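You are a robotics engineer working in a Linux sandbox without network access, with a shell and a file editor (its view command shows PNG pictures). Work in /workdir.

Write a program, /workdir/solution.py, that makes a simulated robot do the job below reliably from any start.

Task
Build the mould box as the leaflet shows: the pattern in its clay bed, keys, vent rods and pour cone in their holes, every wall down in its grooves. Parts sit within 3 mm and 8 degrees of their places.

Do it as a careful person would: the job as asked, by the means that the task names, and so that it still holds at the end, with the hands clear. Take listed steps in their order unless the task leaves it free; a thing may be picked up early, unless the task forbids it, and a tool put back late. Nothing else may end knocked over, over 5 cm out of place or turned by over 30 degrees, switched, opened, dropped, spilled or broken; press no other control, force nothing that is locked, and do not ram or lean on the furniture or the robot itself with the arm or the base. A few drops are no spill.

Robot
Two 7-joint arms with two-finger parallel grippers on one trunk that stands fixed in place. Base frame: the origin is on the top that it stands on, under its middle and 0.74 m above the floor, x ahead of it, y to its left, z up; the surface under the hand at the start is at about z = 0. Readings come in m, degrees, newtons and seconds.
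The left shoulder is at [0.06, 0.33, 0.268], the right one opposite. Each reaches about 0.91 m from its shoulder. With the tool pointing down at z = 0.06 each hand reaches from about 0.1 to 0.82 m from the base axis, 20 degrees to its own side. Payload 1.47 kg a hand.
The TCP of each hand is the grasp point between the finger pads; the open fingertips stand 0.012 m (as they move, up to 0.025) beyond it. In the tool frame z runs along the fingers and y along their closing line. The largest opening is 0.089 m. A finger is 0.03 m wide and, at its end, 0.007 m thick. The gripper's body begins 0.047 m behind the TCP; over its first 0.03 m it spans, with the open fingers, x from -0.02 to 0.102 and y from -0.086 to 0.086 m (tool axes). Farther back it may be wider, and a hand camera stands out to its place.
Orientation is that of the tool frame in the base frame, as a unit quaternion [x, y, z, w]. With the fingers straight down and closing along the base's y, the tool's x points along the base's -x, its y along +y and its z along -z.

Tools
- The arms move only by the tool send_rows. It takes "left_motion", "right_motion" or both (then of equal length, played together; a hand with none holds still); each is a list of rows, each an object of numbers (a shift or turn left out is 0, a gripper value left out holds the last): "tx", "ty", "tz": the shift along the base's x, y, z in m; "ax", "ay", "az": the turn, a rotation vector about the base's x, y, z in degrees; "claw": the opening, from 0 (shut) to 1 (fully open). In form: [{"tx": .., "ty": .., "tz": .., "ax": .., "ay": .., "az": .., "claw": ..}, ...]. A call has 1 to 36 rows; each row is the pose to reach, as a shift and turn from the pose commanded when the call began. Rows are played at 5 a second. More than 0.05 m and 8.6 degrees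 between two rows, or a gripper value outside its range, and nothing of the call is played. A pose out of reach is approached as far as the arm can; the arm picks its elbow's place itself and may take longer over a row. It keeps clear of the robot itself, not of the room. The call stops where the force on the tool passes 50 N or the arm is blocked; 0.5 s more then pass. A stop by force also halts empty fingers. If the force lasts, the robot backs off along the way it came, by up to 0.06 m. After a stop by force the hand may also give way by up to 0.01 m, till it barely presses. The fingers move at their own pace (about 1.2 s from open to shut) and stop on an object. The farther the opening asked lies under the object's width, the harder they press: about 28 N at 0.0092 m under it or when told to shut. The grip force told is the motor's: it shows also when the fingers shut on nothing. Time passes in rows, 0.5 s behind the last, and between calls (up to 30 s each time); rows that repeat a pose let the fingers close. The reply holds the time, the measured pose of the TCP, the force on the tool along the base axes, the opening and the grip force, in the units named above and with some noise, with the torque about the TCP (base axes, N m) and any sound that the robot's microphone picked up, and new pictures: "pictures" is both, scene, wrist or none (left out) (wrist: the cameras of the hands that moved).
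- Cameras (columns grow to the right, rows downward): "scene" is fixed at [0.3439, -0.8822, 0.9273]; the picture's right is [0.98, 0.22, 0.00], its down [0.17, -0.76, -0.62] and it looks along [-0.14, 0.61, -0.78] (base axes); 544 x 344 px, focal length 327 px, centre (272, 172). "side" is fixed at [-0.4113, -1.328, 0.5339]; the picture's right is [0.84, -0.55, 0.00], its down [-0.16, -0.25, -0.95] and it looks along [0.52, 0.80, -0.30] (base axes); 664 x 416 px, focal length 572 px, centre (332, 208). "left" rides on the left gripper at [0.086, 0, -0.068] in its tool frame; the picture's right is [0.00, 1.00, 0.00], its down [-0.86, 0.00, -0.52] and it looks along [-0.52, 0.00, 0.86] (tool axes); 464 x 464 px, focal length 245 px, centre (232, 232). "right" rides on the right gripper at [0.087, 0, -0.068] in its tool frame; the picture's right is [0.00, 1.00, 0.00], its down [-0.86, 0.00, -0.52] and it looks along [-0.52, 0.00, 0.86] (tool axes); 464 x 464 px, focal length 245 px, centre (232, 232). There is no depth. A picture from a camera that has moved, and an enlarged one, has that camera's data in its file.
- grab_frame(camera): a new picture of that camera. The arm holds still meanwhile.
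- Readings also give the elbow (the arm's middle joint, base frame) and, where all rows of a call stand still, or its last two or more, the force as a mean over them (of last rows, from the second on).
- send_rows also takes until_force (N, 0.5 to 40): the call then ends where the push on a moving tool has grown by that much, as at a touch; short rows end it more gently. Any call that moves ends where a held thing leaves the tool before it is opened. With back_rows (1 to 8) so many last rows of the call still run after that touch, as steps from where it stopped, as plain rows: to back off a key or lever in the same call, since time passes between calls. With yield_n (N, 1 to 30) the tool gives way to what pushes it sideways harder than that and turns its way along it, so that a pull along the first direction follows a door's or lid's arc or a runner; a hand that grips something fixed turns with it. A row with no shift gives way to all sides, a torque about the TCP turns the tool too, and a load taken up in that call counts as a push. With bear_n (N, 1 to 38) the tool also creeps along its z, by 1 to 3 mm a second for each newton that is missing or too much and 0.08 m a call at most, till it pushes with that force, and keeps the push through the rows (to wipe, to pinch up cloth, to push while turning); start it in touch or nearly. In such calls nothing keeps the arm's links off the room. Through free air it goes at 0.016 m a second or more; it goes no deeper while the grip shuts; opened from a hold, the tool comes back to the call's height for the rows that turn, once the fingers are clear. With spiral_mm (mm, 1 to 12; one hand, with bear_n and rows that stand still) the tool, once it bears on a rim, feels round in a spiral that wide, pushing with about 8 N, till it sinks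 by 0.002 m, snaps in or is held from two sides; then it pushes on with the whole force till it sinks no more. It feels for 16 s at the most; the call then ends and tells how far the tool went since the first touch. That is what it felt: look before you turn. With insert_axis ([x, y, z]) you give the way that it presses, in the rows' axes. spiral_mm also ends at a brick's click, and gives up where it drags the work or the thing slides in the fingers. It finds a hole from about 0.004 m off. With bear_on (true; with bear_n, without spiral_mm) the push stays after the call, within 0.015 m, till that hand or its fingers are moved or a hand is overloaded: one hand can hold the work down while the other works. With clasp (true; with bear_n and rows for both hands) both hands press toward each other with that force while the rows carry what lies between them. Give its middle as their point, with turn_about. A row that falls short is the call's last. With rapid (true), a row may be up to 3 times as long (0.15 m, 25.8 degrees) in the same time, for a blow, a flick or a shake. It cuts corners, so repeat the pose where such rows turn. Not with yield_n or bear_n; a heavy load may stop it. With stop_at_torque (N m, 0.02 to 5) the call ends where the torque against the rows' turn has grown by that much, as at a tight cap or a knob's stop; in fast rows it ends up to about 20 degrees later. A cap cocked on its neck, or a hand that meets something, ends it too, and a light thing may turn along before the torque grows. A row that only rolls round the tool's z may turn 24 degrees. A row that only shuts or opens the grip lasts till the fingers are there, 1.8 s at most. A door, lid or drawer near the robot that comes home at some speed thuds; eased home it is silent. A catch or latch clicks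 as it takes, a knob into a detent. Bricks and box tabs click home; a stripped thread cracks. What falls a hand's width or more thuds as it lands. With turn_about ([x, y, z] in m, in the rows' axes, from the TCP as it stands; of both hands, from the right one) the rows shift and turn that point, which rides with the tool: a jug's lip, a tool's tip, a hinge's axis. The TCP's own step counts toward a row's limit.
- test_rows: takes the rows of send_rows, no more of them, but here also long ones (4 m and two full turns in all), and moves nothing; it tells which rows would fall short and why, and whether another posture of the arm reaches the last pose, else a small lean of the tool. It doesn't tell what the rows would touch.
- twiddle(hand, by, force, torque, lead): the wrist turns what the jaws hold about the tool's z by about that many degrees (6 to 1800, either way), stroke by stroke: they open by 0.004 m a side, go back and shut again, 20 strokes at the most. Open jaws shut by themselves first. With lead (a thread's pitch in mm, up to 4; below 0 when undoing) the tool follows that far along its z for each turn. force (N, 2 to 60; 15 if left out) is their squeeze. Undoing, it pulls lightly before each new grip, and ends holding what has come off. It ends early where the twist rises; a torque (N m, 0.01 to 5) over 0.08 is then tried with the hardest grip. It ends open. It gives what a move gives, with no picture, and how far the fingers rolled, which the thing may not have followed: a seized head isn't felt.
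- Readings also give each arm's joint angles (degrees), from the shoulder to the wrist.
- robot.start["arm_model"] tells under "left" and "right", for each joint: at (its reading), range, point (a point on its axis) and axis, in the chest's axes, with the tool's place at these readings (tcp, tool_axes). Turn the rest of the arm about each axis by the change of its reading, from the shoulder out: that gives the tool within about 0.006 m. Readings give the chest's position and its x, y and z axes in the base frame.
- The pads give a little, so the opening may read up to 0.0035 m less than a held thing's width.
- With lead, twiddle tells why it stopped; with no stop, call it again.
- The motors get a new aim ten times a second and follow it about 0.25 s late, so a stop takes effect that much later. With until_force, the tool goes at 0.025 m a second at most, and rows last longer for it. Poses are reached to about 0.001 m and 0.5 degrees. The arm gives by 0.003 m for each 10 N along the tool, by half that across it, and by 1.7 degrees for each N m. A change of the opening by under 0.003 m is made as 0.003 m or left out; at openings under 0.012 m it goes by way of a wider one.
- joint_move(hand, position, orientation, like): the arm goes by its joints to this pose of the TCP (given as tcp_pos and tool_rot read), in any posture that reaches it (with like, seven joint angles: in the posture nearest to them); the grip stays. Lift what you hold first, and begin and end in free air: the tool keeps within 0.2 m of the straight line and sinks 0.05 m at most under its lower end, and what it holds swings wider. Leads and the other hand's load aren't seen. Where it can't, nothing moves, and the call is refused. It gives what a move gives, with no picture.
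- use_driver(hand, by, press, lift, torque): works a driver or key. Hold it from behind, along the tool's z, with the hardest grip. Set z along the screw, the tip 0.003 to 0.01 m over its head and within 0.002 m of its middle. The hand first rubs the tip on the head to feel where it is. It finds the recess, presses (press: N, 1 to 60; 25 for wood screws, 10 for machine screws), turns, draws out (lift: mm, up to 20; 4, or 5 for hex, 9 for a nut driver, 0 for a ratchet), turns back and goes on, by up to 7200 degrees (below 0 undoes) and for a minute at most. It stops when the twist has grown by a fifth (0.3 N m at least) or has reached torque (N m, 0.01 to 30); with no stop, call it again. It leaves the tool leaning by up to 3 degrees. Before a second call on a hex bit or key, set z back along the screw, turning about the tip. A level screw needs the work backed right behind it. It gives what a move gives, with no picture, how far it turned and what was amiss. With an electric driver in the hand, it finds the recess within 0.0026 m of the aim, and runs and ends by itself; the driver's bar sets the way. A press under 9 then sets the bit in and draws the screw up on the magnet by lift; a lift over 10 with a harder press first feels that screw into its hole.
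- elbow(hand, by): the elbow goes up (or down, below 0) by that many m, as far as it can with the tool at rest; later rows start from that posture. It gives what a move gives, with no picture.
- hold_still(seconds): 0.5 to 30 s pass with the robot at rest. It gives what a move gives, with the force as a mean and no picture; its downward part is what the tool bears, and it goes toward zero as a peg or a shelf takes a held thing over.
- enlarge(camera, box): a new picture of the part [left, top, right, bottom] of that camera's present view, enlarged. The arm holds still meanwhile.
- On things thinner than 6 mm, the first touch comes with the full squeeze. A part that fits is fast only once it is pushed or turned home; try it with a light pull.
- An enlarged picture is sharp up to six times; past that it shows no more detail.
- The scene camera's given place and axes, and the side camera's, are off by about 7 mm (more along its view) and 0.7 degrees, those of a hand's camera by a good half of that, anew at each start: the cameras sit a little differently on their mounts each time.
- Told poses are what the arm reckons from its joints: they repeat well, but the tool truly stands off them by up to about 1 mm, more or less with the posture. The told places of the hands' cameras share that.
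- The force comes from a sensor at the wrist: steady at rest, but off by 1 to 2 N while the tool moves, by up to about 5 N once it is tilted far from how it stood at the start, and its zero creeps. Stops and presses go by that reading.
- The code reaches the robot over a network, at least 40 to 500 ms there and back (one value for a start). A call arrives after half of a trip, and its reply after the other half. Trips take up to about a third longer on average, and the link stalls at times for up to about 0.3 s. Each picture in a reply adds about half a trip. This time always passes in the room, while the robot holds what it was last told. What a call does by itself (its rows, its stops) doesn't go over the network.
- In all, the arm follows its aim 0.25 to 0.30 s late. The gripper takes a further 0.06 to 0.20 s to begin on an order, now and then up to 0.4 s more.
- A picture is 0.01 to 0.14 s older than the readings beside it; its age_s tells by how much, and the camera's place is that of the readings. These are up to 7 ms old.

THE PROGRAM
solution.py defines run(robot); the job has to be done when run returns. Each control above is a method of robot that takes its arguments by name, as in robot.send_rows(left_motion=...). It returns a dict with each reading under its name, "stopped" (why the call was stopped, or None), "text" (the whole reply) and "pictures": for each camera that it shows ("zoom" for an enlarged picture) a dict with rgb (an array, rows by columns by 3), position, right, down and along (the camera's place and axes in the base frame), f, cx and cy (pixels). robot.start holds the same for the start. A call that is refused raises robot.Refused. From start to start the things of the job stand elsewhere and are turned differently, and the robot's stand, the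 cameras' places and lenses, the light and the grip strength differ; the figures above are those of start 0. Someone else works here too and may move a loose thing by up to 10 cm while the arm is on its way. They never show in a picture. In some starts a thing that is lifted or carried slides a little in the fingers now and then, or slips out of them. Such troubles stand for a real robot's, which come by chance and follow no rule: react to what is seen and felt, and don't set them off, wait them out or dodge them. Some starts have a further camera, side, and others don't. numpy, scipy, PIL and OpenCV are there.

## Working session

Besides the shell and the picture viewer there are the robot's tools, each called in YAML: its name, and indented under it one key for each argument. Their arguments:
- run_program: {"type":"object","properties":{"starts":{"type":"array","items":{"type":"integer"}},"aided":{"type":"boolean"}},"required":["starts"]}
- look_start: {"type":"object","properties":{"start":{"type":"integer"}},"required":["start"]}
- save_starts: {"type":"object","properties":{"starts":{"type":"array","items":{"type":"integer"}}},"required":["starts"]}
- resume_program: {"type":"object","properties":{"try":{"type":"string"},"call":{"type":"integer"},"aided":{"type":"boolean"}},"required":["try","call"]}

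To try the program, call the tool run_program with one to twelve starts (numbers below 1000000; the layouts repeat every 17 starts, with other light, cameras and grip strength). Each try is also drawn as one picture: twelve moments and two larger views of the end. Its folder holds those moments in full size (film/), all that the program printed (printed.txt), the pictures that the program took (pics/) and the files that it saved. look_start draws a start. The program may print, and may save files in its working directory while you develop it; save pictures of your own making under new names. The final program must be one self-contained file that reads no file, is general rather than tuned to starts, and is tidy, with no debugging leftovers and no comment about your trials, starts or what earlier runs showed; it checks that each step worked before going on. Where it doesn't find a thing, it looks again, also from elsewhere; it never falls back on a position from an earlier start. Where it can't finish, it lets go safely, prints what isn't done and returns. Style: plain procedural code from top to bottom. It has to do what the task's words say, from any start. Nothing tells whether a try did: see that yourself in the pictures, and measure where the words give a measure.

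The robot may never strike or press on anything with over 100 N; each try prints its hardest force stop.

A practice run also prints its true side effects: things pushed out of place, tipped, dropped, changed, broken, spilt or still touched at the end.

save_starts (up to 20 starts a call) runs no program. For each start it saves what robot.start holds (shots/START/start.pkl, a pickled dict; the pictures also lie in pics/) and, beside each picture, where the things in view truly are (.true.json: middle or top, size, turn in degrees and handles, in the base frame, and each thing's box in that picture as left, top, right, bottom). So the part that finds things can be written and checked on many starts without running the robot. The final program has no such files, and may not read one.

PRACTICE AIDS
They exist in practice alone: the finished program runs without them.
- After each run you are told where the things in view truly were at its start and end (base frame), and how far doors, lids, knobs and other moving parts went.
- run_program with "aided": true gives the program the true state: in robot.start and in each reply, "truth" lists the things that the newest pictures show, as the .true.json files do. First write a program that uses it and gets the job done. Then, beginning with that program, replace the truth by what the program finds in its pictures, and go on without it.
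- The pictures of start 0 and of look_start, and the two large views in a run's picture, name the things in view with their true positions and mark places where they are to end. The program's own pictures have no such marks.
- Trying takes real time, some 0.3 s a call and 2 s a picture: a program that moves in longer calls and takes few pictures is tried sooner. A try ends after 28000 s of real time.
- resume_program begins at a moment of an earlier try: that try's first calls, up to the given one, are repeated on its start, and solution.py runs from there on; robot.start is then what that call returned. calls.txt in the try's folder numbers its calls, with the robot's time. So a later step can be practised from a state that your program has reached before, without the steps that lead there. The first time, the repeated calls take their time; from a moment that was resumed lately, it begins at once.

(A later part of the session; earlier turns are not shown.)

```bash
cd /workdir && cat src/f_find.py src/g_plan.py
```

```text
# ---------------------------------------------------------------- finding things

CELL = 0.003
GRID_X, GRID_Y = np.arange(-0.12, 0.80, CELL), np.arange(-0.75, 0.75, CELL)
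GRID = np.stack(np.meshgrid(GRID_X, GRID_Y, indexing="ij"), -1)
LEVELS = np.arange(0.0015, 0.11, CELL)


def from_above(shot, image, height):
    """An image of this shot laid onto the grid, as if all that it shows lay at that height."""
    corner = np.array([GRID_X[0], GRID_Y[0], height]) - shot["pose"][:3, 3]
    lens = np.array([[shot["f"], 0, shot["centre"][0]], [0, shot["f"], shot["centre"][1]], [0, 0, 1]])
    warp = lens @ shot["pose"][:3, :3].T @ np.c_[[0, CELL, 0], [CELL, 0, 0], corner]
    return cv2.warpPerspective(np.float32(image), warp, GRID.shape[1::-1], flags=cv2.WARP_INVERSE_MAP | cv2.INTER_LINEAR)


def consensus(shots, images, height, doubt=0.5):
    """The mean of the shots' images at each grid cell of that height; less where few shots see the cell."""
    total = sum(from_above(shot, image * shot["free"], height) for shot, image in zip(shots, images))
    return total / (sum(from_above(shot, shot["free"], height) for shot in shots) + doubt)


def colour_map(shots, colour, height):
    return consensus(shots, [likeness(shot, colour) for shot in shots], height)


def patches(mask):
    """The connected parts of a mask, the largest first."""
    labels, count = ndimage.label(mask)
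    sizes = np.bincount(labels.ravel())[1:]
    return [labels == index + 1 for index in np.argsort(-sizes)[:6] if count]


def table_cast(shots):
    """The colour of the table top in these shots: most of what lies before the robot is table."""
    top = np.c_[GRID[90:210:3, 120:380:3].reshape(-1, 2), np.zeros(40 * 87)]
    colours = [sample(np.dstack(log_colour(shot)[:2]), project(shot, top))[sample(shot["free"], project(shot, top)) > 0.99]
               for shot in shots]
    return np.median(np.vstack(colours), axis=0)


def best_views(shots, point, count, size=0.03):
    """The shots that show a point and its surroundings free of the fingers, and largest."""
    def worth(shot):
        shown = sample(shot["free"], project(shot, point + size * np.vstack([np.eye(3), -np.eye(3), np.zeros(3)])))
        return shown[-1] * shown.mean() ** 4 * shot["f"] / np.linalg.norm(shot["pose"][:3, 3] - point)

    return [shot for shot in sorted(shots, key=worth, reverse=True)[:count] if worth(shot) > 0]


def find_board(shots):
    """The board's pose from the green of its clay, or None."""
    found = []
    for patch in patches(colour_map(shots, "green", CLAY_TOP) > 0.5)[:3]:
        corners = cv2.boxPoints(cv2.minAreaRect(np.float32(GRID[patch])))
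        side = max(corners[1] - corners[0], corners[2] - corners[1], key=np.linalg.norm)
        for turn in (0, 180):
            guess = pose_of((*corners.mean(0), 0), (0, 0, heading(side) + turn))
            features = [(shot, shot["free"], clay_edges, "green") for shot in best_views(shots, guess[:3, 3], 3, 0.08)]
            found.append(fit_pose(features, guess, guess, level_spread(0.01, 5), 0.008))
    pose, score = max(found, key=lambda fit: fit[1], default=(None, 0))
    return pose if score > 0.4 else None


def best_strip(image, strips, headings):
    """Where on the grid a set of strips (x range, y range, weight) sums the image highest: score and pose."""
    reach = int(np.ceil(max(np.hypot(np.abs(x).max(), np.abs(y).max()) for x, y, _ in strips) / CELL))
    offsets = np.moveaxis(np.mgrid[-reach:reach + 1, -reach:reach + 1, 0:1][..., 0], 0, -1) * CELL
    best = (-np.inf, None)
    for turn in headings:
        local = apply(pose_of(turn=(0, 0, -turn)), offsets)
        kernel = np.zeros(local.shape[:2], np.float32)
        for x, y, weight in strips:
            inside = np.prod([ramp(np.minimum(local[..., i] - low, high - local[..., i]), -CELL / 2, CELL / 2)
                              for i, (low, high) in enumerate((x, y))], axis=0)
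            kernel += weight * inside / inside.sum()
        scores = cv2.filter2D(np.float32(image), -1, kernel, borderType=cv2.BORDER_CONSTANT)
        cell = np.unravel_index(scores.argmax(), scores.shape)
        if scores[cell] > best[0]:
            best = (scores[cell], pose_of((*GRID[cell], 0), (0, 0, turn)))
    return best


def grid_in(pose):
    """The grid's cells in the axes of a pose on the table."""
    return (GRID - pose[:2, 3]) @ pose[:2, :2]


def find_fixtures(shots, board):
    """Heights on the grid of what only has to be avoided: wooden holders, the clay tub, the leaning leaflet."""
    wood = ndimage.binary_opening(colour_map(shots, "wood", 0.015) > 0.35, iterations=1)
    away = np.linalg.norm(GRID - board[:2, 3], axis=2) > 0.15
    tub = max((ndimage.binary_opening((colour_map(shots, "green", height) > 0.6) & away, iterations=8)
               for height in np.arange(0.06, 0.16, 0.02)), key=np.sum)
    heights = np.maximum(0.021 * wood, 0.14 * ndimage.binary_dilation(tub, iterations=4))
    foot_line = [((0, 0.012), (-0.21, 0.21), 0.7), ((0.012, 0.08), (-0.21, 0.21), 0.3), ((-0.012, 0), (-0.21, 0.21), -1)]
    white = (colour_map(shots, "white", 0.0) - 0.5) * (np.abs(GRID[..., 0] - 0.53) < 0.19)
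    score, foot = best_strip(white, foot_line, np.arange(-24, 25, 2))
    if score > 0.3:
        behind, beside = np.moveaxis(grid_in(foot), -1, 0)
        heights = np.maximum(heights, np.minimum(1.5 * (behind + CELL), 0.27) * (np.abs(beside) < 0.23))
    return heights


def part_outline(kind):
    """A function that gives the edges by which such a part is fitted: of a wall, those of its upper face."""
    def upper_face(shot, pose):
        corners = PARTS[kind]["shape"][0]
        face = corners[np.argsort(corners[:, np.abs(pose[2, :3]).argmax()] * max(pose[2, :3], key=abs))[4:]]
        order = cv2.convexHull(np.float32(project(shot, apply(pose, face))), returnPoints=False).ravel()
        return loop_outline(shot, pose, face[order], max(1.0, 0.0015 / pixel_size(shot, pose[:3, 3])))

    return upper_face if kind in WALLS else outline_of(PARTS[kind]["shape"])


def middle(kind, pose):
    return apply(pose, [0, 0, PARTS[kind]["length"] / 2])


def fit_part(shots, kind, pose, spread, reach):
    features = [(shot, shot["free"], part_outline(kind), PARTS[kind]["colour"]) for shot in shots]
    return fit_pose(features, pose, pose_of(middle(kind, pose)), spread, reach)


def overlap(shots, kind, pose):
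    """How well the part's colour fills its silhouette and leaves a rim around it free (0 to 1)."""
    scores = []
    for shot in shots:
        like, shape = likeness(shot, PARTS[kind]["colour"]), placed_shape(kind, pose)
        inside = covered(shot, shape) & shot["free"]
        around = covered(shot, shape, 0.008 / pixel_size(shot, pose[:3, 3])) & shot["free"]
        if inside.sum() > 8:
            scores.append(like[inside].sum() / (inside.sum() + 0.5 * like[around & ~inside].sum()))
    return float(np.mean(scores)) if scores else 0.0


def pose_along(kind, centre, axis, roll=0.0):
    """The pose of a part with the centre of its bulk there and its z along axis."""
    slope = np.degrees(np.arccos(np.clip(axis[2], -1, 1)))
    return (pose_of(centre, (0, 0, heading(axis))) @ pose_of(turn=(0, slope, 0))
            @ pose_of((0, 0, -PARTS[kind]["bulk"]), (0, 0, roll)))


def pose_from_cloud(shots, kind, cloud):
    """The pose in which a part explains a cloud of its colour best, standing, lying or leaning; and how well."""
    centre, part = cloud.mean(0), PARTS[kind]
    shots = best_views(shots, centre, 5, part["length"] / 2)
    axis = np.linalg.eigh(np.cov(cloud.T))[1][:, -1]
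    level = np.r_[np.linalg.eigh(np.cov(cloud[:, :2].T))[1][:, -1], 0]
    guesses = [(pose_along(kind, centre, sign * level), [0.008, 0.008, 0.005, 3, 3, 20], 0) for sign in (1, -1)]
    if 0.15 < abs(axis[2]) < 0.95:
        guesses += [(pose_along(kind, centre, sign * axis), [0.005] * 3 + [10] * 3, -0.05) for sign in (1, -1)]
    if kind != "pattern":
        for foot in {0.006 if kind == "rod" else 0.0, max(centre[2] - part["bulk"], 0.0)}:
            spread = [0.005, 0.005, 0.005 * (foot > 0.006), 0, 0, 20 * (kind == "post")]
            guesses += [(pose_along(kind, np.r_[centre[:2], foot + part["bulk"]], UP, roll), spread, 0.05)
                        for roll in ((0, 45) if kind == "post" else (0,)) if foot in (0.0, 0.006) or foot > 0.012]
    fits = []
    for guess, spread, bonus in guesses:
        pose, score = fit_part(shots, kind, guess, spread, max(0.006, part["length"] / 12))
        fits.append((pose, (score + overlap(shots, kind, pose)) / 2 + bonus))
    return max(fits, key=lambda fit: fit[1])


def find_coloured(shots, kind, count, allowed):
    """Poses of up to so many parts of a kind, where the shots agree on its colour in allowed space."""
    part = PARTS[kind]
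    volume = np.dstack([colour_map(shots, part["colour"], height) for height in LEVELS]) * allowed
    volume = ndimage.uniform_filter(volume, max(1, int(part["width"] / CELL / 2)) | 1)
    found = []
    for _ in range(count + 3):
        peak = np.unravel_index(volume.argmax(), volume.shape)
        if volume[peak] < 0.2 or sum(score > 0.7 for _, score in found) == count:
            break
        reach = int(part["length"] / CELL)
        window = tuple(slice(max(index - reach, 0), index + reach + 1) for index in peak[:2])
        near = volume[window]
        labels, _ = ndimage.label(near > 0.7 * volume[peak], np.ones((3, 3, 3)))
        core = labels == labels.ravel()[near.argmax()]
        core = ndimage.binary_dilation(core) if core.sum() < 8 else core
        rows, columns, levels = np.nonzero(core)
        pose, score = pose_from_cloud(shots, kind, np.c_[GRID[window][rows, columns], LEVELS[levels]])
        near[ndimage.distance_transform_edt(~core) * CELL < part["width"] / 2 + 0.004] = 0
        if all(np.linalg.norm(middle(kind, pose) - middle(kind, other)) > part["width"] + 0.003 for other, _ in found):
            found.append((pose, score))
    return [(pose, score) for pose, score in sorted(found, key=lambda fit: -fit[1])[:count] if score > 0.35]


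def find_walls(shots, counts, allowed):
    """Poses of the walls that stand in the rack, from the bright lines of their upper edges."""
    images = [likeness(shot, "white") * np.exp(np.minimum(likeness(shot, "light"), 1.0)) for shot in shots]
    bright = consensus(shots, images, 0.078) * allowed[..., -1]
    found = []
    for kind in WALLS[::-1]:
        half = PARTS[kind]["shape"][0][:, 0].max()
        line = [((-half, half), (-0.003, 0.003), 1)]
        line += [((-half, half), np.sort([sign * 0.005, sign * 0.011]), -0.45) for sign in (1, -1)]
        line += [(np.sort([sign * (half + 0.002), sign * (half + 0.012)]), (-0.003, 0.003), -0.15) for sign in (1, -1)]
        for _ in range(counts[kind]):
            _, pose = best_strip(bright, line, np.arange(0, 180, 2))
            bright = np.where((np.abs(grid_in(pose)) < (half + 0.01, 0.008)).all(2), 0, bright)
            pose = shifted(pose, 0.006 * UP)
            pose, score = fit_part(best_views(shots, middle(kind, pose), 4, half), kind, pose, level_spread(0.004, 2), 0.004)
            found.append((kind, pose, score))
    return [fit for fit in found if fit[2] > 0.4]


# ---------------------------------------------------------------- choosing grips

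# Where the pads take a part: how high on it, and how far from the fingertips (mm); the play beside each pad (mm).
GRIPS = {"pattern": (49, 2.5, 7), "key": (19, 4, 6), "rod": (49, 11, 6), "cone": (53, 8, 6), "post": (77, 11, 6),
         "short wall": (61, 11, 5), "long wall": (61, 11, 5)}


def surface_points(pieces):
    points = []
    for piece in pieces:
        axes = [np.linspace(low, high, int((high - low) / CELL) + 2) for low, high in zip(piece.min(0), piece.max(0))]
        lattice = np.stack(np.meshgrid(*axes), -1).reshape(-1, 3)
        planes = ConvexHull(piece).equations
        height = (lattice @ planes[:, :3].T + planes[:, 3]).max(1)
        points += [piece, lattice[(height < 1e-6) & (height > -0.7 * CELL)]]
    return np.vstack(points)


@functools.lru_cache(None)
def surface_of(kind):
    return surface_points(BOARD_SHAPE if kind == "board" else PARTS[kind]["shape"])


def fixture_points(heights):
    """Points on the fixtures of a height map, and on the robot's own bases and mast."""
    for middle_of_base, radius, height in [(SHOULDER[hand][:2], 0.064, 0.012) for hand in HANDS] + [((0, 0), 0.05, 0.3)]:
        heights = np.maximum(heights, height * (np.linalg.norm(GRID - middle_of_base, axis=2) < radius))
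    points = [np.c_[GRID[heights > 0], heights[heights > 0]]]
    for level in np.arange(0.006, 0.3, 0.012):
        rim = (heights > level) & ~ndimage.binary_erosion(heights > level)
        points.append(np.c_[GRID[rim], np.full(rim.sum(), level)])
    return np.vstack(points)


def seat_of(job, place):
    return job["board"] @ place["pose"]


def standing_things(job):
    """Kind and pose of each part that lies about or is built in."""
    return ([(thing["kind"], thing["pose"]) for thing in job["things"]]
            + [(place["kind"], seat_of(job, place)) for place in job["places"] if place["filled"]])


def obstacles_near(job, point, but=None):
    """Points on what stands near a point, except the part with the pose but: those of the board, and the rest."""
    rest = [apply(pose, surface_of(kind)) for kind, pose in standing_things(job) if pose is not but]
    groups = apply(job["board"], surface_of("board")), np.vstack(rest + [job["fixtures"]])
    return [points[np.linalg.norm(points - point, axis=1) < 0.33] for points in groups]


def clearance(points, pose, boxes, enough=0.012):
    """The distance from the boxes of a hand in this pose to the nearest point, up to enough."""
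    local = apply(inverse(pose), points)
    corners = np.vstack(boxes)
    local = local[((local > corners.min(0) - enough) & (local < corners.max(0) + enough)).all(1)]
    gaps = [np.maximum(np.maximum(piece.min(0) - local, local - piece.max(0)), 0) for piece in boxes]
    return min(np.sqrt((gap ** 2).sum(1).min(initial=enough ** 2)) for gap in gaps)


def crowding(obstacles, pose, openings):
    """The cost of a hand's nearness to things; infinite where it would touch them or the table."""
    boxes = [piece for opening in openings for piece in hand_boxes(opening)]
    if apply(pose, np.vstack(boxes))[:, 2].min() < 0.0005:
        return np.inf
    board, rest = (clearance(points, pose, boxes) for points in obstacles)
    if min(board, rest) < 0.0005:
        return np.inf
    return 4 * (1 - rest / 0.012) ** 3 + (1 - board / 0.012) ** 3


def strain(hand, pose):
    """The cost of a pose for an arm; infinite where it can hardly be reached."""
    radius, bearing, _, turn, tilt = around_base(hand, pose)
    wrist, apart = (np.hypot(*(pose[:3, 3] - 0.24 * pose[:3, 2] - SHOULDER[arm])[:2]) for arm in (hand, other(hand)))
    outward = pose[:2, 2] @ [np.cos(np.radians(bearing)), np.sin(np.radians(bearing))]
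    if (not 0.155 < wrist < 0.74 or apart < 0.17 or abs(turn) > 150 or abs(bearing) > 125
            or pose[2, 2] > -0.25 or outward > 0.75):
        return np.inf
    return (3 * ramp(wrist, 0.23, 0.155) ** 2 + 3 * ramp(wrist, 0.6, 0.74) ** 2 + 3 * ramp(apart, 0.25, 0.17) ** 2
            + 3 * ramp(abs(turn), 80, 150) ** 3 + abs(turn) / 300 + abs(tilt) / 15)


def is_upright(pose):
    return pose[2, 2] > 0.999


def alike_poses(kind, pose):
    """The poses that such a part can't be told apart in."""
    if kind in ROUND and is_upright(pose):
        poses = [pose @ pose_of(turn=(0, 0, turn)) for turn in range(0, 360, 15)]
    elif kind in ROUND:
        level = pose_along(kind, apply(pose, [0, 0, PARTS[kind]["bulk"]]), pose[:3, 2])
        poses = [level, level @ pose_of(turn=(0, 0, 180))]
    else:
        poses = [pose] + [pose @ pose_of(turn=(0, 0, 180))] * (kind in WALLS)
    if kind not in ("pattern", "key", "cone") and not is_upright(pose):
        axis = unit(np.array([1, kind == "post", 0], float))
        poses += [alike @ pose_of((0, 0, PARTS[kind]["length"]), 180 * axis) for alike in poses]
    return poses


def grips_for(kind):
    """Tool poses in a part's frame in which the hand may hold it, each with its cost."""
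    height, depth, _ = np.array(GRIPS[kind]) * MM
    tip = fingertip(PARTS[kind]["width"])
    grips = []
    for tilt in (90, -90) if kind == "pattern" else (0, 20, -20, 35, -35):
        sideways = -0.009 * np.sign(tilt) * (kind == "key")
        for side in (0, 90, 180, 270) if kind == "post" else (0,):
            for along in (0, 0.026, -0.026) if kind in WALLS else (0,):
                grip = tool_pose((along, 0, height), side, tilt) @ pose_of((-sideways, 0, depth - tip))
                grips.append((grip, 20 * abs(along)))
    return grips


def openings_for(kind):
    return PARTS[kind]["width"], PARTS[kind]["width"] + 2 * GRIPS[kind][2] * MM


def release_gap(job, place, tool, opening):
    """How far above its seat a part has to be let go so that the fingertips stay over the clay."""
    fingers = [apply(inverse(job["board"]) @ tool, piece) for piece in finger_boxes(opening)]
    return max(0.0, CLAY_TOP + 0.001 - np.vstack(fingers)[:, 2].min())


def hover_over(kind, pose, tool):
    """The pose over a grip from which the hand looks at the part and comes down."""
    top = np.vstack(placed_shape(kind, pose))[:, 2].max()
    tips = apply(tool, np.vstack(finger_boxes(PARTS[kind]["width"])))[:, 2].min()
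    return shifted(tool, UP * (top + 0.035 - tips))


def hover_over_seat(place, tool):
    return shifted(tool, UP * max(place["depth"] + 0.02, 0.05 * (place["kind"] == "post")))


def plans_for(job, thing):
    """Ways to take a part to an open place, the cheapest first; the robot has not been asked about them yet."""
    kind = thing["kind"]
    openings = openings_for(kind)
    around = obstacles_near(job, thing["pose"][:3, 3], thing["pose"])
    around_board = obstacles_near(job, job["board"][:3, 3], thing["pose"])
    queue = []
    for hand, (grip, cost) in itertools.product(HANDS, grips_for(kind)):
        picks = [dict(pose=pose, pick=pose @ grip) for pose in alike_poses(kind, thing["pose"])]
        puts = [dict(place=place, seat=inverse(job["board"]) @ seat, put=seat @ grip) for place in job["places"]
                if place["kind"] == kind and not place["filled"] for seat in alike_poses(kind, seat_of(job, place))]
        picks = [dict(end, cost=strain(hand, end["pick"])) for end in picks]
        puts = [dict(end, cost=strain(hand, end["put"]) + (0 if kind not in ROUND else 0.3 * abs(
            (job["board"][:3, 1] @ end["put"][:3, 1])) * (kind == "key"))) for end in puts]
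        cost += 0.4 * (hand != job["working"])
        queue += [(cost + pick["cost"] + put["cost"], hand, grip, pick, put) for pick in picks for put in puts]
    queue = sorted((entry for entry in queue if entry[0] < np.inf), key=lambda entry: entry[0])
    ready = []
    for cost, hand, grip, pick, put in queue + [(np.inf, None, None, None, None)]:
        while ready and ready[0]["cost"] <= cost:
            yield ready.pop(0)
        if hand is None:
            break
        if "crowding" not in pick:
            pick["crowding"] = crowding(around, pick["pick"], openings[1:])
        if "crowding" not in put and pick["crowding"] < np.inf:
            put["gap"] = release_gap(job, put["place"], put["put"], openings[0])
            put["crowding"] = np.inf if put["gap"] > 0.4 * put["place"]["depth"] else crowding(
                around_board, shifted(put["put"], UP * put["gap"]), [openings[0], openings[0] + 0.006])
        total = cost + pick["crowding"] + put.get("crowding", np.inf)
        if total < np.inf:
            ready.append(dict(hand=hand, held=inverse(grip), pick=pick, put=put, cost=total + 300 * put["gap"]))
            ready.sort(key=lambda plan: plan["cost"])


def choose_plan(job, thing):
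    """The cheapest way to take a part to an open place that the arm can follow, or None."""
    kind, refused = thing["kind"], []
    for plan in plans_for(job, thing):
        hand, pick, put = plan["hand"], plan["pick"], plan["put"]
        if any(arm == hand and np.linalg.norm((pose - failed)[:3, 3]) < 0.03
               and np.linalg.norm(turn_of(pose @ inverse(failed))) < 17
               for arm, failed in refused for pose in (pick["pick"], put["put"])):
            continue
        if len(refused) > 40:
            break
        park(job, other(hand))
        over_part, over_seat = hover_over(kind, pick["pose"], pick["pick"]), hover_over_seat(put["place"], put["put"])
        fetch = route_from_here(job, hand, over_part) + straight(over_part, pick["pick"], 0.02)
        if "reach" not in pick:
            pick["reach"] = in_reach(job, hand, fetch, openings_for(kind)[1])
        bring = route(hand, over_part, over_seat) + straight(over_seat, put["put"], 0.02)
        if pick["reach"] and in_reach(job, hand, fetch + [over_part] + bring, openings_for(kind)[1]):
            return plan
        refused.append((hand, put["put"] if pick["reach"] else pick["pick"]))
    return None
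```

```bash
cd /workdir && cat src/h_job.py src/x_dev.py build.py ed.py dev.py v1.py
```

```text
# ---------------------------------------------------------------- looking the table over

STATIONS = [(70, 0.37), (30, 0.37), (-10, 0.37), (-45, 0.37), (-72, 0.37), (-35, 0.55), (5, 0.53)]


def begin(robot):
    job = dict(robot=robot, now={}, mount={hand: np.eye(4) for hand in HANDS}, cast={hand: np.zeros(2) for hand in HANDS},
               board=None, things=[], working=None, holding=None)
    note(job, robot.start)
    job["bracket"] = {hand: inverse(told_pose(robot.start["pictures"][hand])) @ measured(job, hand) for hand in HANDS}
    job["places"] = [dict(kind=kind, pose=pose_of(np.array(foot) * MM, turn), depth=depth * MM, filled=False)
                     for kind, foot, turn, depth in PLACES]
    return job


def look_from_stations(job, hand):
    shots = []
    for bearing, radius in STATIONS:
        travel(job, hand, station(hand, bearing, radius), FULL_OPENING)
        shots.append(look(job, hand))
    return shots


def look_pose(hand, point, turn, height):
    """The hand over a point with the fingers down and turned so, and the point well in its camera's view."""
    pose = tool_pose((*point[:2], height), heading(point - SHOULDER[hand]) + turn)
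    return shifted(pose, -0.04 * pose[:3, 0])


def open_count(job, kind):
    return sum(place["kind"] == kind and not place["filled"] for place in job["places"])


def find_loose(job, shots, kind, allowed):
    if kind in WALLS:
        return []
    return [dict(kind=kind, pose=pose) for pose, _ in find_coloured(shots, kind, open_count(job, kind), allowed)]


def first_survey(job):
    for hand in sorted(HANDS, key=lambda hand: -SIDE[hand] * measured(job, hand)[1, 3]):
        park(job, hand)
    shots = []
    for hand in HANDS:
        own = look_from_stations(job, hand)
        job["cast"][hand][:] = table_cast(own)
        shots += own
        job["board"] = find_board(own) if job["board"] is None else job["board"]
        if job["board"] is None:
            raise Trouble("the board is not to be seen")
        close = []
        for turn in (-110, 0, 110):
            travel(job, hand, look_pose(hand, job["board"][:3, 3], turn * SIDE[hand], 0.2))
            close.append(look(job, hand))
        score = calibrate(job, hand, close)
        print('calibrated', hand, round(score, 2), (job["mount"][hand][:3, 3] / MM).round(1), turn_of(job["mount"][hand]).round(2))  #dev
        if score < 0.6:
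            raise Trouble("the board does not look as expected")
        for shot in own:
            shot["pose"] = shot["told"] @ job["mount"][hand]
        shots += close
        job["working"] = hand
    heights = find_fixtures(shots, job["board"])
    job["fixtures"] = fixture_points(heights)
    job["allowed"] = (heights < 0.03)[..., None] & (LEVELS > 0)
    job["things"] = [thing for kind in PARTS for thing in find_loose(job, shots, kind, job["allowed"])]
    job["things"] += [dict(kind=kind, pose=pose) for kind, pose, _ in find_walls(shots, {kind: 2 for kind in WALLS}, job["allowed"])]


# ---------------------------------------------------------------- picking a part up

def with_grooves(shot, pose):
    """A post's pose, turned so that its grooves lie where the picture shows notches in its end."""
    end = 0.088 if apply(inverse(pose), shot["pose"][:3, 3])[2] > 0.044 else 0.0

    def tone(points):
        return np.log(sample(shot["rgb"], project(shot, apply(turned, [(x * MM, y * MM, end) for x, y in points]))) + 8)

    notches = []
    for turn in (0, 90, 180, 270):
        turned = pose @ pose_of(turn=(0, 0, turn))
        face = np.median(tone([(0, 0), (3, 0), (9, 8), (9, -8), (3, 5), (3, -5)]), axis=0)
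        notches.append(np.linalg.norm(tone(itertools.product((8, 9.5, 11), (-1.8, 0, 1.8))) - face, axis=1).mean())
    pairs = np.minimum(notches, np.roll(notches, -1))
    print('   notches', np.round(notches, 2))  #dev
    return pose @ pose_of(turn=(0, 0, 90 * pairs.argmax()))


def check_thing(job, hand, thing):
    """Looks at a part from where the hand is and corrects its pose; returns whether it is there."""
    kind, shot = thing["kind"], look(job, hand)
    pose = thing["pose"].copy()
    if kind == "pattern":
        pose = pose_along(kind, np.r_[apply(pose, [0, 0, PARTS[kind]["bulk"]])[:2], 0.028], unit(pose[:3, 2] * (1, 1, 0)))
    if kind == "rod":
        pose[2, 3] = 0.006
    turning = 0 if kind in ROUND and is_upright(pose) else 10
    pose, score = fit_part([shot], kind, pose, level_spread(0.006, turning), 0.006)
    fill = overlap([shot], kind, pose)
    DEV('check', shot=shot, kind=kind, before=thing["pose"], pose=pose, score=score, fill=fill)  #dev
    if score < 0.5:
        return False
    thing["pose"] = with_grooves(shot, pose) if kind == "post" else pose
    return True


def nearest_alike(kind, pose, like):
    """Of the poses that a part can't be told apart in, the one nearest to like."""
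    if kind in ROUND and is_upright(pose):
        return shifted(like, pose[:3, 3] - like[:3, 3])
    return min(alike_poses(kind, pose), key=lambda alike: np.linalg.norm(turn_of(inverse(like) @ alike)))


def approach(job, thing):
    """Brings a hand over a part, sees it there, and returns the plan for it."""
    kind, plan = thing["kind"], None
    for _ in range(4):
        plan = plan or choose_plan(job, thing)
        if plan is None:
            raise Trouble(f"no way to grip the {kind}")
        hand, planned = plan["hand"], plan["pick"]["pose"]
        DEV('plan', kind=kind, plan=plan)  #dev
        travel(job, hand, hover_over(kind, planned, plan["pick"]["pick"]), openings_for(kind)[1])
        job["working"] = hand
        if not check_thing(job, hand, thing):
            raise Trouble(f"the {kind} is not where it was")
        pose = nearest_alike(kind, thing["pose"], planned)
        change = inverse(planned) @ pose
        if np.linalg.norm(change[:3, 3]) < 0.003 and np.linalg.norm(turn_of(change)) < 5:
            plan["pick"].update(pose=pose, pick=pose @ inverse(plan["held"]))
            return plan
        plan = None
    raise Trouble(f"the {kind} does not keep still")


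def is_holding(job, hand, kind):
    return abs(opening_of(job, hand) - PARTS[kind]["width"] + 0.0005) < 0.003


def pick_up(job, thing, plan):
    hand, kind, pick = plan["hand"], thing["kind"], plan["pick"]["pick"]
    over = hover_over(kind, plan["pick"]["pose"], pick)
    move(job, hand, shifted(over, -0.025 * UP))
    if feel(job, hand, pick, 5):
        move(job, hand, over)
        raise Trouble(f"the fingers met something beside the {kind}")
    change = inverse(measured(job, hand)) @ pick
    plan["held"] = pose_of(change[:3, 3] * (1, 0, 1), turn_of(change) * (0, 1, 0)) @ plan["held"]
    set_opening(job, hand, 0.0)
    DEV('gripped', hand=hand, change=change)  #dev
    if not is_holding(job, hand, kind):
        set_opening(job, hand, openings_for(kind)[1])
        move(job, hand, over)
        raise Trouble(f"the fingers missed the {kind}")
    job["things"] = [another for another in job["things"] if another is not thing]
    start = measured(job, hand)
    follow(job, hand, straight(start, shifted(start, 0.03 * UP), 0.01))


# ---------------------------------------------------------------- putting a part in its place

def board_features(job, shot, hidden):
    """What shows where the board is: its clay, its plate and its posts, as far as other parts leave them free."""
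    parts = standing_things(job) + list(hidden)
    pieces = [piece for kind, pose in parts for piece in placed_shape(kind, pose)]
    usable = shot["free"] & ~covered(shot, pieces, 1.0)
    clay = [apply(job["board"], piece) for piece in BOARD_SHAPE[1:]]
    features = [(shot, usable, clay_edges, "green"),
                (shot, usable & ~covered(shot, clay, 1.0), outline_of(BOARD_SHAPE[:1]), "dark")]
    walls = [piece for kind, pose in parts if kind in WALLS for piece in placed_shape(kind, pose)]
    for place in job["places"]:
        if place["kind"] == "post" and place["filled"]:
            upper = apply(place["pose"], box((-12.9, 12.9), (-12.9, 12.9), (14, 88)))
            features.append((shot, shot["free"] & ~covered(shot, walls, 1.0), outline_of([upper]), "orange"))
    return features


def check_board(job, shot, hidden=()):
    """Corrects the board's pose from a shot."""
    features = board_features(job, shot, hidden)
    pose, score = fit_pose(features, job["board"], job["board"], level_spread(0.001, 0.5), 0.002)
    DEV('board', shot=shot, before=job["board"], pose=pose, score=score, hidden=hidden, things=[dict(t) for t in job["things"]], places=[dict(p) for p in job["places"]])  #dev
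    if score < 0.4:
        raise Trouble("the board is not where it was")
    job["board"] = pose


def check_held(job, shot, kind, held):
    """The pose of the held part in the tool's frame, as an enlarged picture shows it."""
    close = look_closer(job, shot, np.vstack(placed_shape(kind, shot["tool"] @ held)))
    tool = close["tool"]
    pivot = tool @ pose_of((0, 0, fingertip(PARTS[kind]["width"]) - GRIPS[kind][1] * MM))
    pose, score = fit_pose([(close, np.ones_like(close["free"]), part_outline(kind), PARTS[kind]["colour"])], tool @ held,
                           pivot, [0.001, 0.0003, 0.0005, 0.3, 1.0, 0.3], 0.004)
    DEV('held', shot=close, kind=kind, before=tool @ held, pose=pose, score=score, pivot=pivot)  #dev
    return held


def put_in(job, kind, plan):
    hand, place = plan["hand"], plan["put"]["place"]
    travel(job, hand, hover_over_seat(place, plan["put"]["put"]))
    if not is_holding(job, hand, kind):
        raise Trouble(f"the {kind} slipped out of the fingers")
    shot = look(job, hand)
    check_board(job, shot, [(kind, shot["tool"] @ plan["held"])])
    held = check_held(job, shot, kind, plan["held"])
    home = job["board"] @ plan["put"]["seat"] @ inverse(held)
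    gap = release_gap(job, place, home, PARTS[kind]["width"])
    settle(job, hand, shifted(home, UP * (place["depth"] + 0.003)))
    goal = shifted(home, UP * (gap or -0.015))
    met = feel(job, hand, goal, 8)
    short = measured(job, hand)[2, 3] - home[2, 3] - gap
    DEV('put', hand=hand, kind=kind, home=home, met=met, short=short)  #dev
    set_opening(job, hand, PARTS[kind]["width"] + 0.006)
    start = measured(job, hand)
    move(job, hand, shifted(start, UP * 0.06))
    place["filled"] = True
    DEV('after', shot=look(job, hand), kind=kind, seat=seat_of(job, place))  #dev


def run(robot):
    job = begin(robot)
    DEV('begin', job=job)  #dev
    first_survey(job)
    DEV('survey')  #dev
    for kind in PARTS:
        for thing in [thing for thing in job["things"] if thing["kind"] == kind]:
            try:
                plan = approach(job, thing)
                pick_up(job, thing, plan)
                put_in(job, kind, plan)
            except Trouble as trouble:
                print(trouble)
                DEV('trouble')  #dev
    for hand in HANDS:
        park(job, hand)


import pickle, time
_LOG = []
_J = {}
_NAME = {'small bottle pattern': 'pattern', 'mould key': 'key', 'vent rod': 'rod', 'pour cone': 'cone', 'corner post': 'post', 'short box wall': 'short wall', 'long box wall': 'long wall'}
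def _pack(s):
    d = {k: v for k, v in s.items() if k not in ('maps', 'rgb', 'free')}
    d['jpg'] = cv2.imencode('.jpg', s['rgb'].astype(np.uint8), [cv2.IMWRITE_JPEG_QUALITY, 97, cv2.IMWRITE_JPEG_SAMPLING_FACTOR, cv2.IMWRITE_JPEG_SAMPLING_FACTOR_444])[1]
    d['freep'] = np.packbits(s['free']); return d
def _d(a, b, frame=None):
    R = np.eye(3) if frame is None else frame[:3, :3]
    o = b[:3, 3] if frame is None else frame[:3, 3]
    m = a @ inverse(b)
    return f"{((apply(m, o) - o) @ R / MM).round(1).tolist()} {(turn_of(m) @ R).round(1).tolist()}"
def _true(kind, pose):
    ts = [t for t in _J.get('truth') or [] if _NAME.get(t['name']) == kind]
    if not ts: return ''
    c = middle(kind, pose); t = min(ts, key=lambda t: np.linalg.norm(t['centre'] - c))
    return f"true-est {((t['centre'] - c) / MM).round(1).tolist()} tilt {t['tilt']}"
class _Spy:
    def __init__(s, robot): s.r = robot; s.Refused = robot.Refused; s.start = robot.start; _J['n'] = 0; _J['truth'] = robot.start.get('truth')
    def __getattr__(s, name):
        def call(**kw):
            _J['n'] += 1
            r = getattr(s.r, name)(**kw)
            if r.get('truth') and r.get('pictures'): _J['truth'] = r['truth']
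            if 't' in r: _J['t'] = r['t']
            if name != 'test_rows' and any(w in r['text'] for w in ('sound', 'thud', 'heard', 'click', 'left the', 'leaves')): print('   !!', _J['n'], name, r['stopped'], [l for l in r['text'].split('\n') if any(w in l for w in ('sound', 'thud', 'heard', 'click'))])
            elif r.get('stopped') and 'as was asked' not in r['stopped']: print('   !!', _J['n'], name, r['stopped'])
            return r
        return call
def DEV(tag, **kw):
    if tag == 'begin': _J['job'] = kw['job']; return
    job = _J['job']; head = f"[{_J['n']} t{_J.get('t', 0):.0f}] {tag}"
    k = kw.get('kind')
    if tag == 'survey':
        print(head, len(job['things']), 'cpu', round(time.process_time()))
        for t in job['things']:
            if not is_upright(t['pose']) and t['kind'] != 'pattern': print('   not upright', t['kind'], t['pose'][:3, 3].round(3), t['pose'][:3, 2].round(2))
        kw = dict(things=[dict(t) for t in job['things']], board=job['board'], fixtures=job['fixtures'].astype(np.float16))
    elif tag == 'plan':
        p = kw['plan']; print(head, k, p['hand'], 'cost %.1f' % p['cost'], around_base(p['hand'], p['pick']['pick']).round(2).tolist(), '->', around_base(p['hand'], p['put']['put']).round(2).tolist()); kw = {}
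    elif tag == 'check': print(head, _d(kw['pose'], kw['before']), 'q %.2f %.2f' % (kw['score'], kw['fill']), _true(k, kw['pose']))
    elif tag == 'gripped': print(head, opening_of(job, kw['hand']), job['now'][kw['hand'] + '_gripper_force'], _d(kw['change'], np.eye(4)))
    elif tag == 'board': print(head, _d(kw['pose'], kw['before']), 'q %.2f' % kw['score'])
    elif tag == 'held': print(head, _d(kw['pose'], kw['before'], kw['pivot']), 'q %.2f' % kw['score'], _true(k, kw['before']))
    elif tag == 'put': print(head, kw['met'], 'short %.1f' % (kw['short'] / MM), _d(measured(job, kw['hand']), kw['home']), job['now'][kw['hand'] + '_ft_force'])
    elif tag == 'after': print(head, _true(k, kw['seat']))
    else: print(head, {a: (np.round(b, 4).tolist() if isinstance(b, (float, np.ndarray)) and np.size(b) < 9 else b) for a, b in kw.items() if isinstance(b, (str, int, float, bool)) or (isinstance(b, np.ndarray) and b.size < 9)})
    for a, b in list(kw.items()):
        if a == 'shot': kw[a] = _pack(b)
        if a == 'shots': kw[a] = [_pack(s) for s in b]
    _LOG.append(dict(kw, tag=tag, n=_J['n'], truth=_J['truth'], now=dict(job['now'])))
_look0 = look_from_stations
def look_from_stations(job, hand, *a):
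    shots = _look0(job, hand, *a); _J.setdefault('st', []).extend(shots); return shots
_cal0 = calibrate
def calibrate(job, hand, shots):
    _J.setdefault('st', []).extend(shots); return _cal0(job, hand, shots)
_fix0 = find_fixtures
def find_fixtures(shots, board):
    _J.pop('st', None); DEV('stations', shots=shots, board=board); return _fix0(shots, board)
_run0 = run
def run(robot):
    try: _run0(_Spy(robot))
    finally:
        print('calls', _J['n'], 't', _J.get('t'), 'cpu', round(time.process_time()))
        pickle.dump(_LOG, open('log.pkl', 'wb'))
import glob,sys
src=''.join(open(f).read() for f in sorted(glob.glob('/workdir/src/[a-w]_*.py')))
if 'dev' in sys.argv[1:]:
    src+=open('/workdir/src/x_dev.py').read()
    for f in sys.argv[2:]: src+='\n'+open(f).read()
else: src=''.join(l for l in src.splitlines(True) if not l.rstrip().endswith('#dev'))
compile(src,'solution.py','exec'); open('/workdir/solution.py','w').write(src); print(len(src.splitlines()),'lines')
def sub(f,*pairs):
    p='/workdir/src/'+f+'.py' if '.' not in f else '/workdir/'+f; s=open(p).read()
    for a,b in zip(pairs[::2],pairs[1::2]):
        assert a in s,('missing',f,a[:70]); s=s.replace(a,b)
    open(p,'w').write(s)
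def between(f,start,end,new):
    p='/workdir/src/'+f+'.py'; s=open(p).read(); a=s.index(start); b=len(s) if end is None else s.index(end,a+1)
    open(p,'w').write(s[:a]+new+s[b:])
import pickle,glob,sys,time
import numpy as np
from PIL import Image
SRC=''.join(open(f).read() for f in sorted(glob.glob('/workdir/src/[a-w]_*.py')))
exec(compile(SRC,'SRC','exec'))
open('/tmp/SRC.py','w').write(SRC)
NAME={'small bottle pattern':'pattern','mould key':'key','vent rod':'rod','pour cone':'cone','corner post':'post','short box wall':'short wall','long box wall':'long wall'}
def true_pose(t):
    k=NAME[t['name']]; T=pose_of(t['centre'],(0,0,t['yaw']))@pose_of(turn=(0,t['tilt'],0))@pose_of((0,0,-PARTS[k]['length']/2)); return k,T
def show(ims,cols,name='view/s.png',size=None,labels=None):
    out=[]
    for i,im in enumerate(ims):
        im=np.asarray(im)
        if im.ndim==2: im=np.dstack([im*255.]*3)
        im=np.clip(im,0,255).astype(np.uint8)
        if size: im=cv2.resize(im,(size,int(size*im.shape[0]/im.shape[1])),interpolation=cv2.INTER_AREA if size<im.shape[1] else cv2.INTER_CUBIC)
        im=np.ascontiguousarray(im)
        if labels: cv2.putText(im,str(labels[i]),(3,13),0,0.42,(255,255,0),1,cv2.LINE_AA)
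        out.append(im)
    while len(out)%cols: out.append(out[0]*0)
    Image.fromarray(np.vstack([np.hstack(out[i:i+cols]) for i in range(0,len(out),cols)])).save(name)
RUNS=['runs/008_start13']+[f'runs/009_start{s}' for s in (17,18,20,25,27,29)]
def load(run):
    L=pickle.load(open(run+'/log.pkl','rb'))
    job=dict(mount={h:np.eye(4) for h in HANDS},cast={h:np.zeros(2) for h in HANDS})
    st=L[0]['start']; job['now']=st; job['bracket']={h:inverse(told_pose(st['pictures'][h]))@measured(job,h) for h in HANDS}
    shots=[]
    for l in L:
        if 'st' not in l: shots.append(None); continue
        job['now']=l['st']; s=make_shot(job,l['hand'],l['pic']); s['tag']=l['tag']; s['truth']=l.get('truth'); shots.append(s)
    return job,L,shots
def set_cast(job,shots):
    g=np.array([(x,y,0) for x in np.arange(.15,.5,.01) for y in np.arange(-.4,.4,.01)])
    for h in HANDS:
        v=[]
        for t in shots:
            if t and t['hand']==h and t['f']<300:
                a,bb,l=log_colour(t); uv=project(t,g); ok=sample(t['free'],uv)>.99; v.append(np.c_[sample(a,uv),sample(bb,uv)][ok])
        if v: job['cast'][h][:]=np.median(np.vstack(v),0)
def draw(shot,pose,outline,colour,reach=0.001,k=2,crop=None,gain=1.3):
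    im=cv2.resize(np.clip(shot['rgb']*gain,0,255).astype(np.uint8),None,fx=k,fy=k,interpolation=cv2.INTER_CUBIC)
    pts,n=outline; uv=project(shot,apply(pose,pts))
    off,w=trace(shot,uv,n,max(2,reach/pixel_size(shot,pose[:3,3])),colour,np.ones_like(shot['free']))
    for p,ww in zip(uv,w):
        cv2.circle(im,tuple(np.int32(((p+.5)*k-.5)*16)),10,(255,255,0) if ww>.25 else (255,0,255),-1,cv2.LINE_AA,4)
    if crop:
        c=((uv.min(0)+uv.max(0))/2*k).astype(int); r=int(np.ptp(uv,axis=0).max()*k*crop/2)+4
        im=cv2.getRectSubPix(im,(2*r,2*r),tuple(map(float,c)))
    return im
def compare(kind,pose,truth):
    best=None
    for t in truth:
        if NAME.get(t['name'])==kind:
            k,T=true_pose(t); d=(middle(k,pose)-middle(k,T))*1000
            a=np.degrees(np.arccos(np.clip(pose[:3,2]@T[:3,2],-1,1)))
            y=heading(pose[:3,0])-t['yaw']; y=(y+45)%90-45 if kind=='post' else (y+90)%180-90 if kind in WALLS else 0
            if best is None or np.linalg.norm(d)<best[0]: best=(np.linalg.norm(d),d.round(1).tolist(),round(float(a),1),round(float(y),1))
    return best[1:] if best else None
def unpack(d):
    s=dict(d,maps={}); s['rgb']=cv2.imdecode(d['jpg'],1).astype(np.float32); n=s['rgb'].shape[0]
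    s['free']=np.unpackbits(d['freep'])[:n*s['rgb'].shape[1]].reshape(n,-1)>0; return s
def log_of(run):
    if not run.startswith('runs'): run=sorted(glob.glob(f'runs/{run}*'))[-1]
    return pickle.load(open(run+'/log.pkl','rb'))

def draw_features(F,pose,k=2,gain=1.3):
    s=F[0][0]; im=cv2.resize(np.clip(s['rgb']*gain,0,255).astype(np.uint8),None,fx=k,fy=k,interpolation=cv2.INTER_CUBIC)
    for shot,usable,outline,colour in F:
        m=match_edges(shot,pose,outline(shot,pose),colour,.001,usable)
        if m:
            for p,ww,e in zip(project(shot,apply(pose,m['points'])),m['weights'],misfit(m,pose)):
                cv2.circle(im,tuple(np.int32(((p+.5)*k-.5)*16)),12,(255,0,255) if ww<.25 else (255,255,0) if abs(e)<.0005 else (0,255,255),-1,cv2.LINE_AA,4)
    return im
from dev import *
L=log_of(sys.argv[1]); tags=sys.argv[2].split(','); sel=eval('slice('+sys.argv[3]+')') if ',' in sys.argv[3] else eval(sys.argv[3]); cols=int(sys.argv[4]); size=int(sys.argv[5])
E=[l for l in L if l['tag'] in tags]; E=E[sel] if isinstance(sel,slice) else [l for l in E if sel[0]<=l['n']<=sel[1]]
ims=[];lab=[]
for l in E:
    s=unpack(l['shot']); crop=None
    if l['tag']=='board':
        job=dict(board=l['pose'],things=l['things'],places=l['places']); im=draw_features(board_features(job,s,l['hidden']),l['pose'])
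    elif 'pose' in l: im=draw(s,l['pose'],part_outline(l['kind'])(s,l['pose']),PARTS[l['kind']]['colour'],crop=1.5 if l['tag']=='check' else None,k=3 if l['tag']=='check' else 2)
    else: im=s['rgb']*1.3
    ims.append(im); lab.append(f"{l['n']} {l['tag']}")
show(ims,cols,size=size,labels=lab)
```

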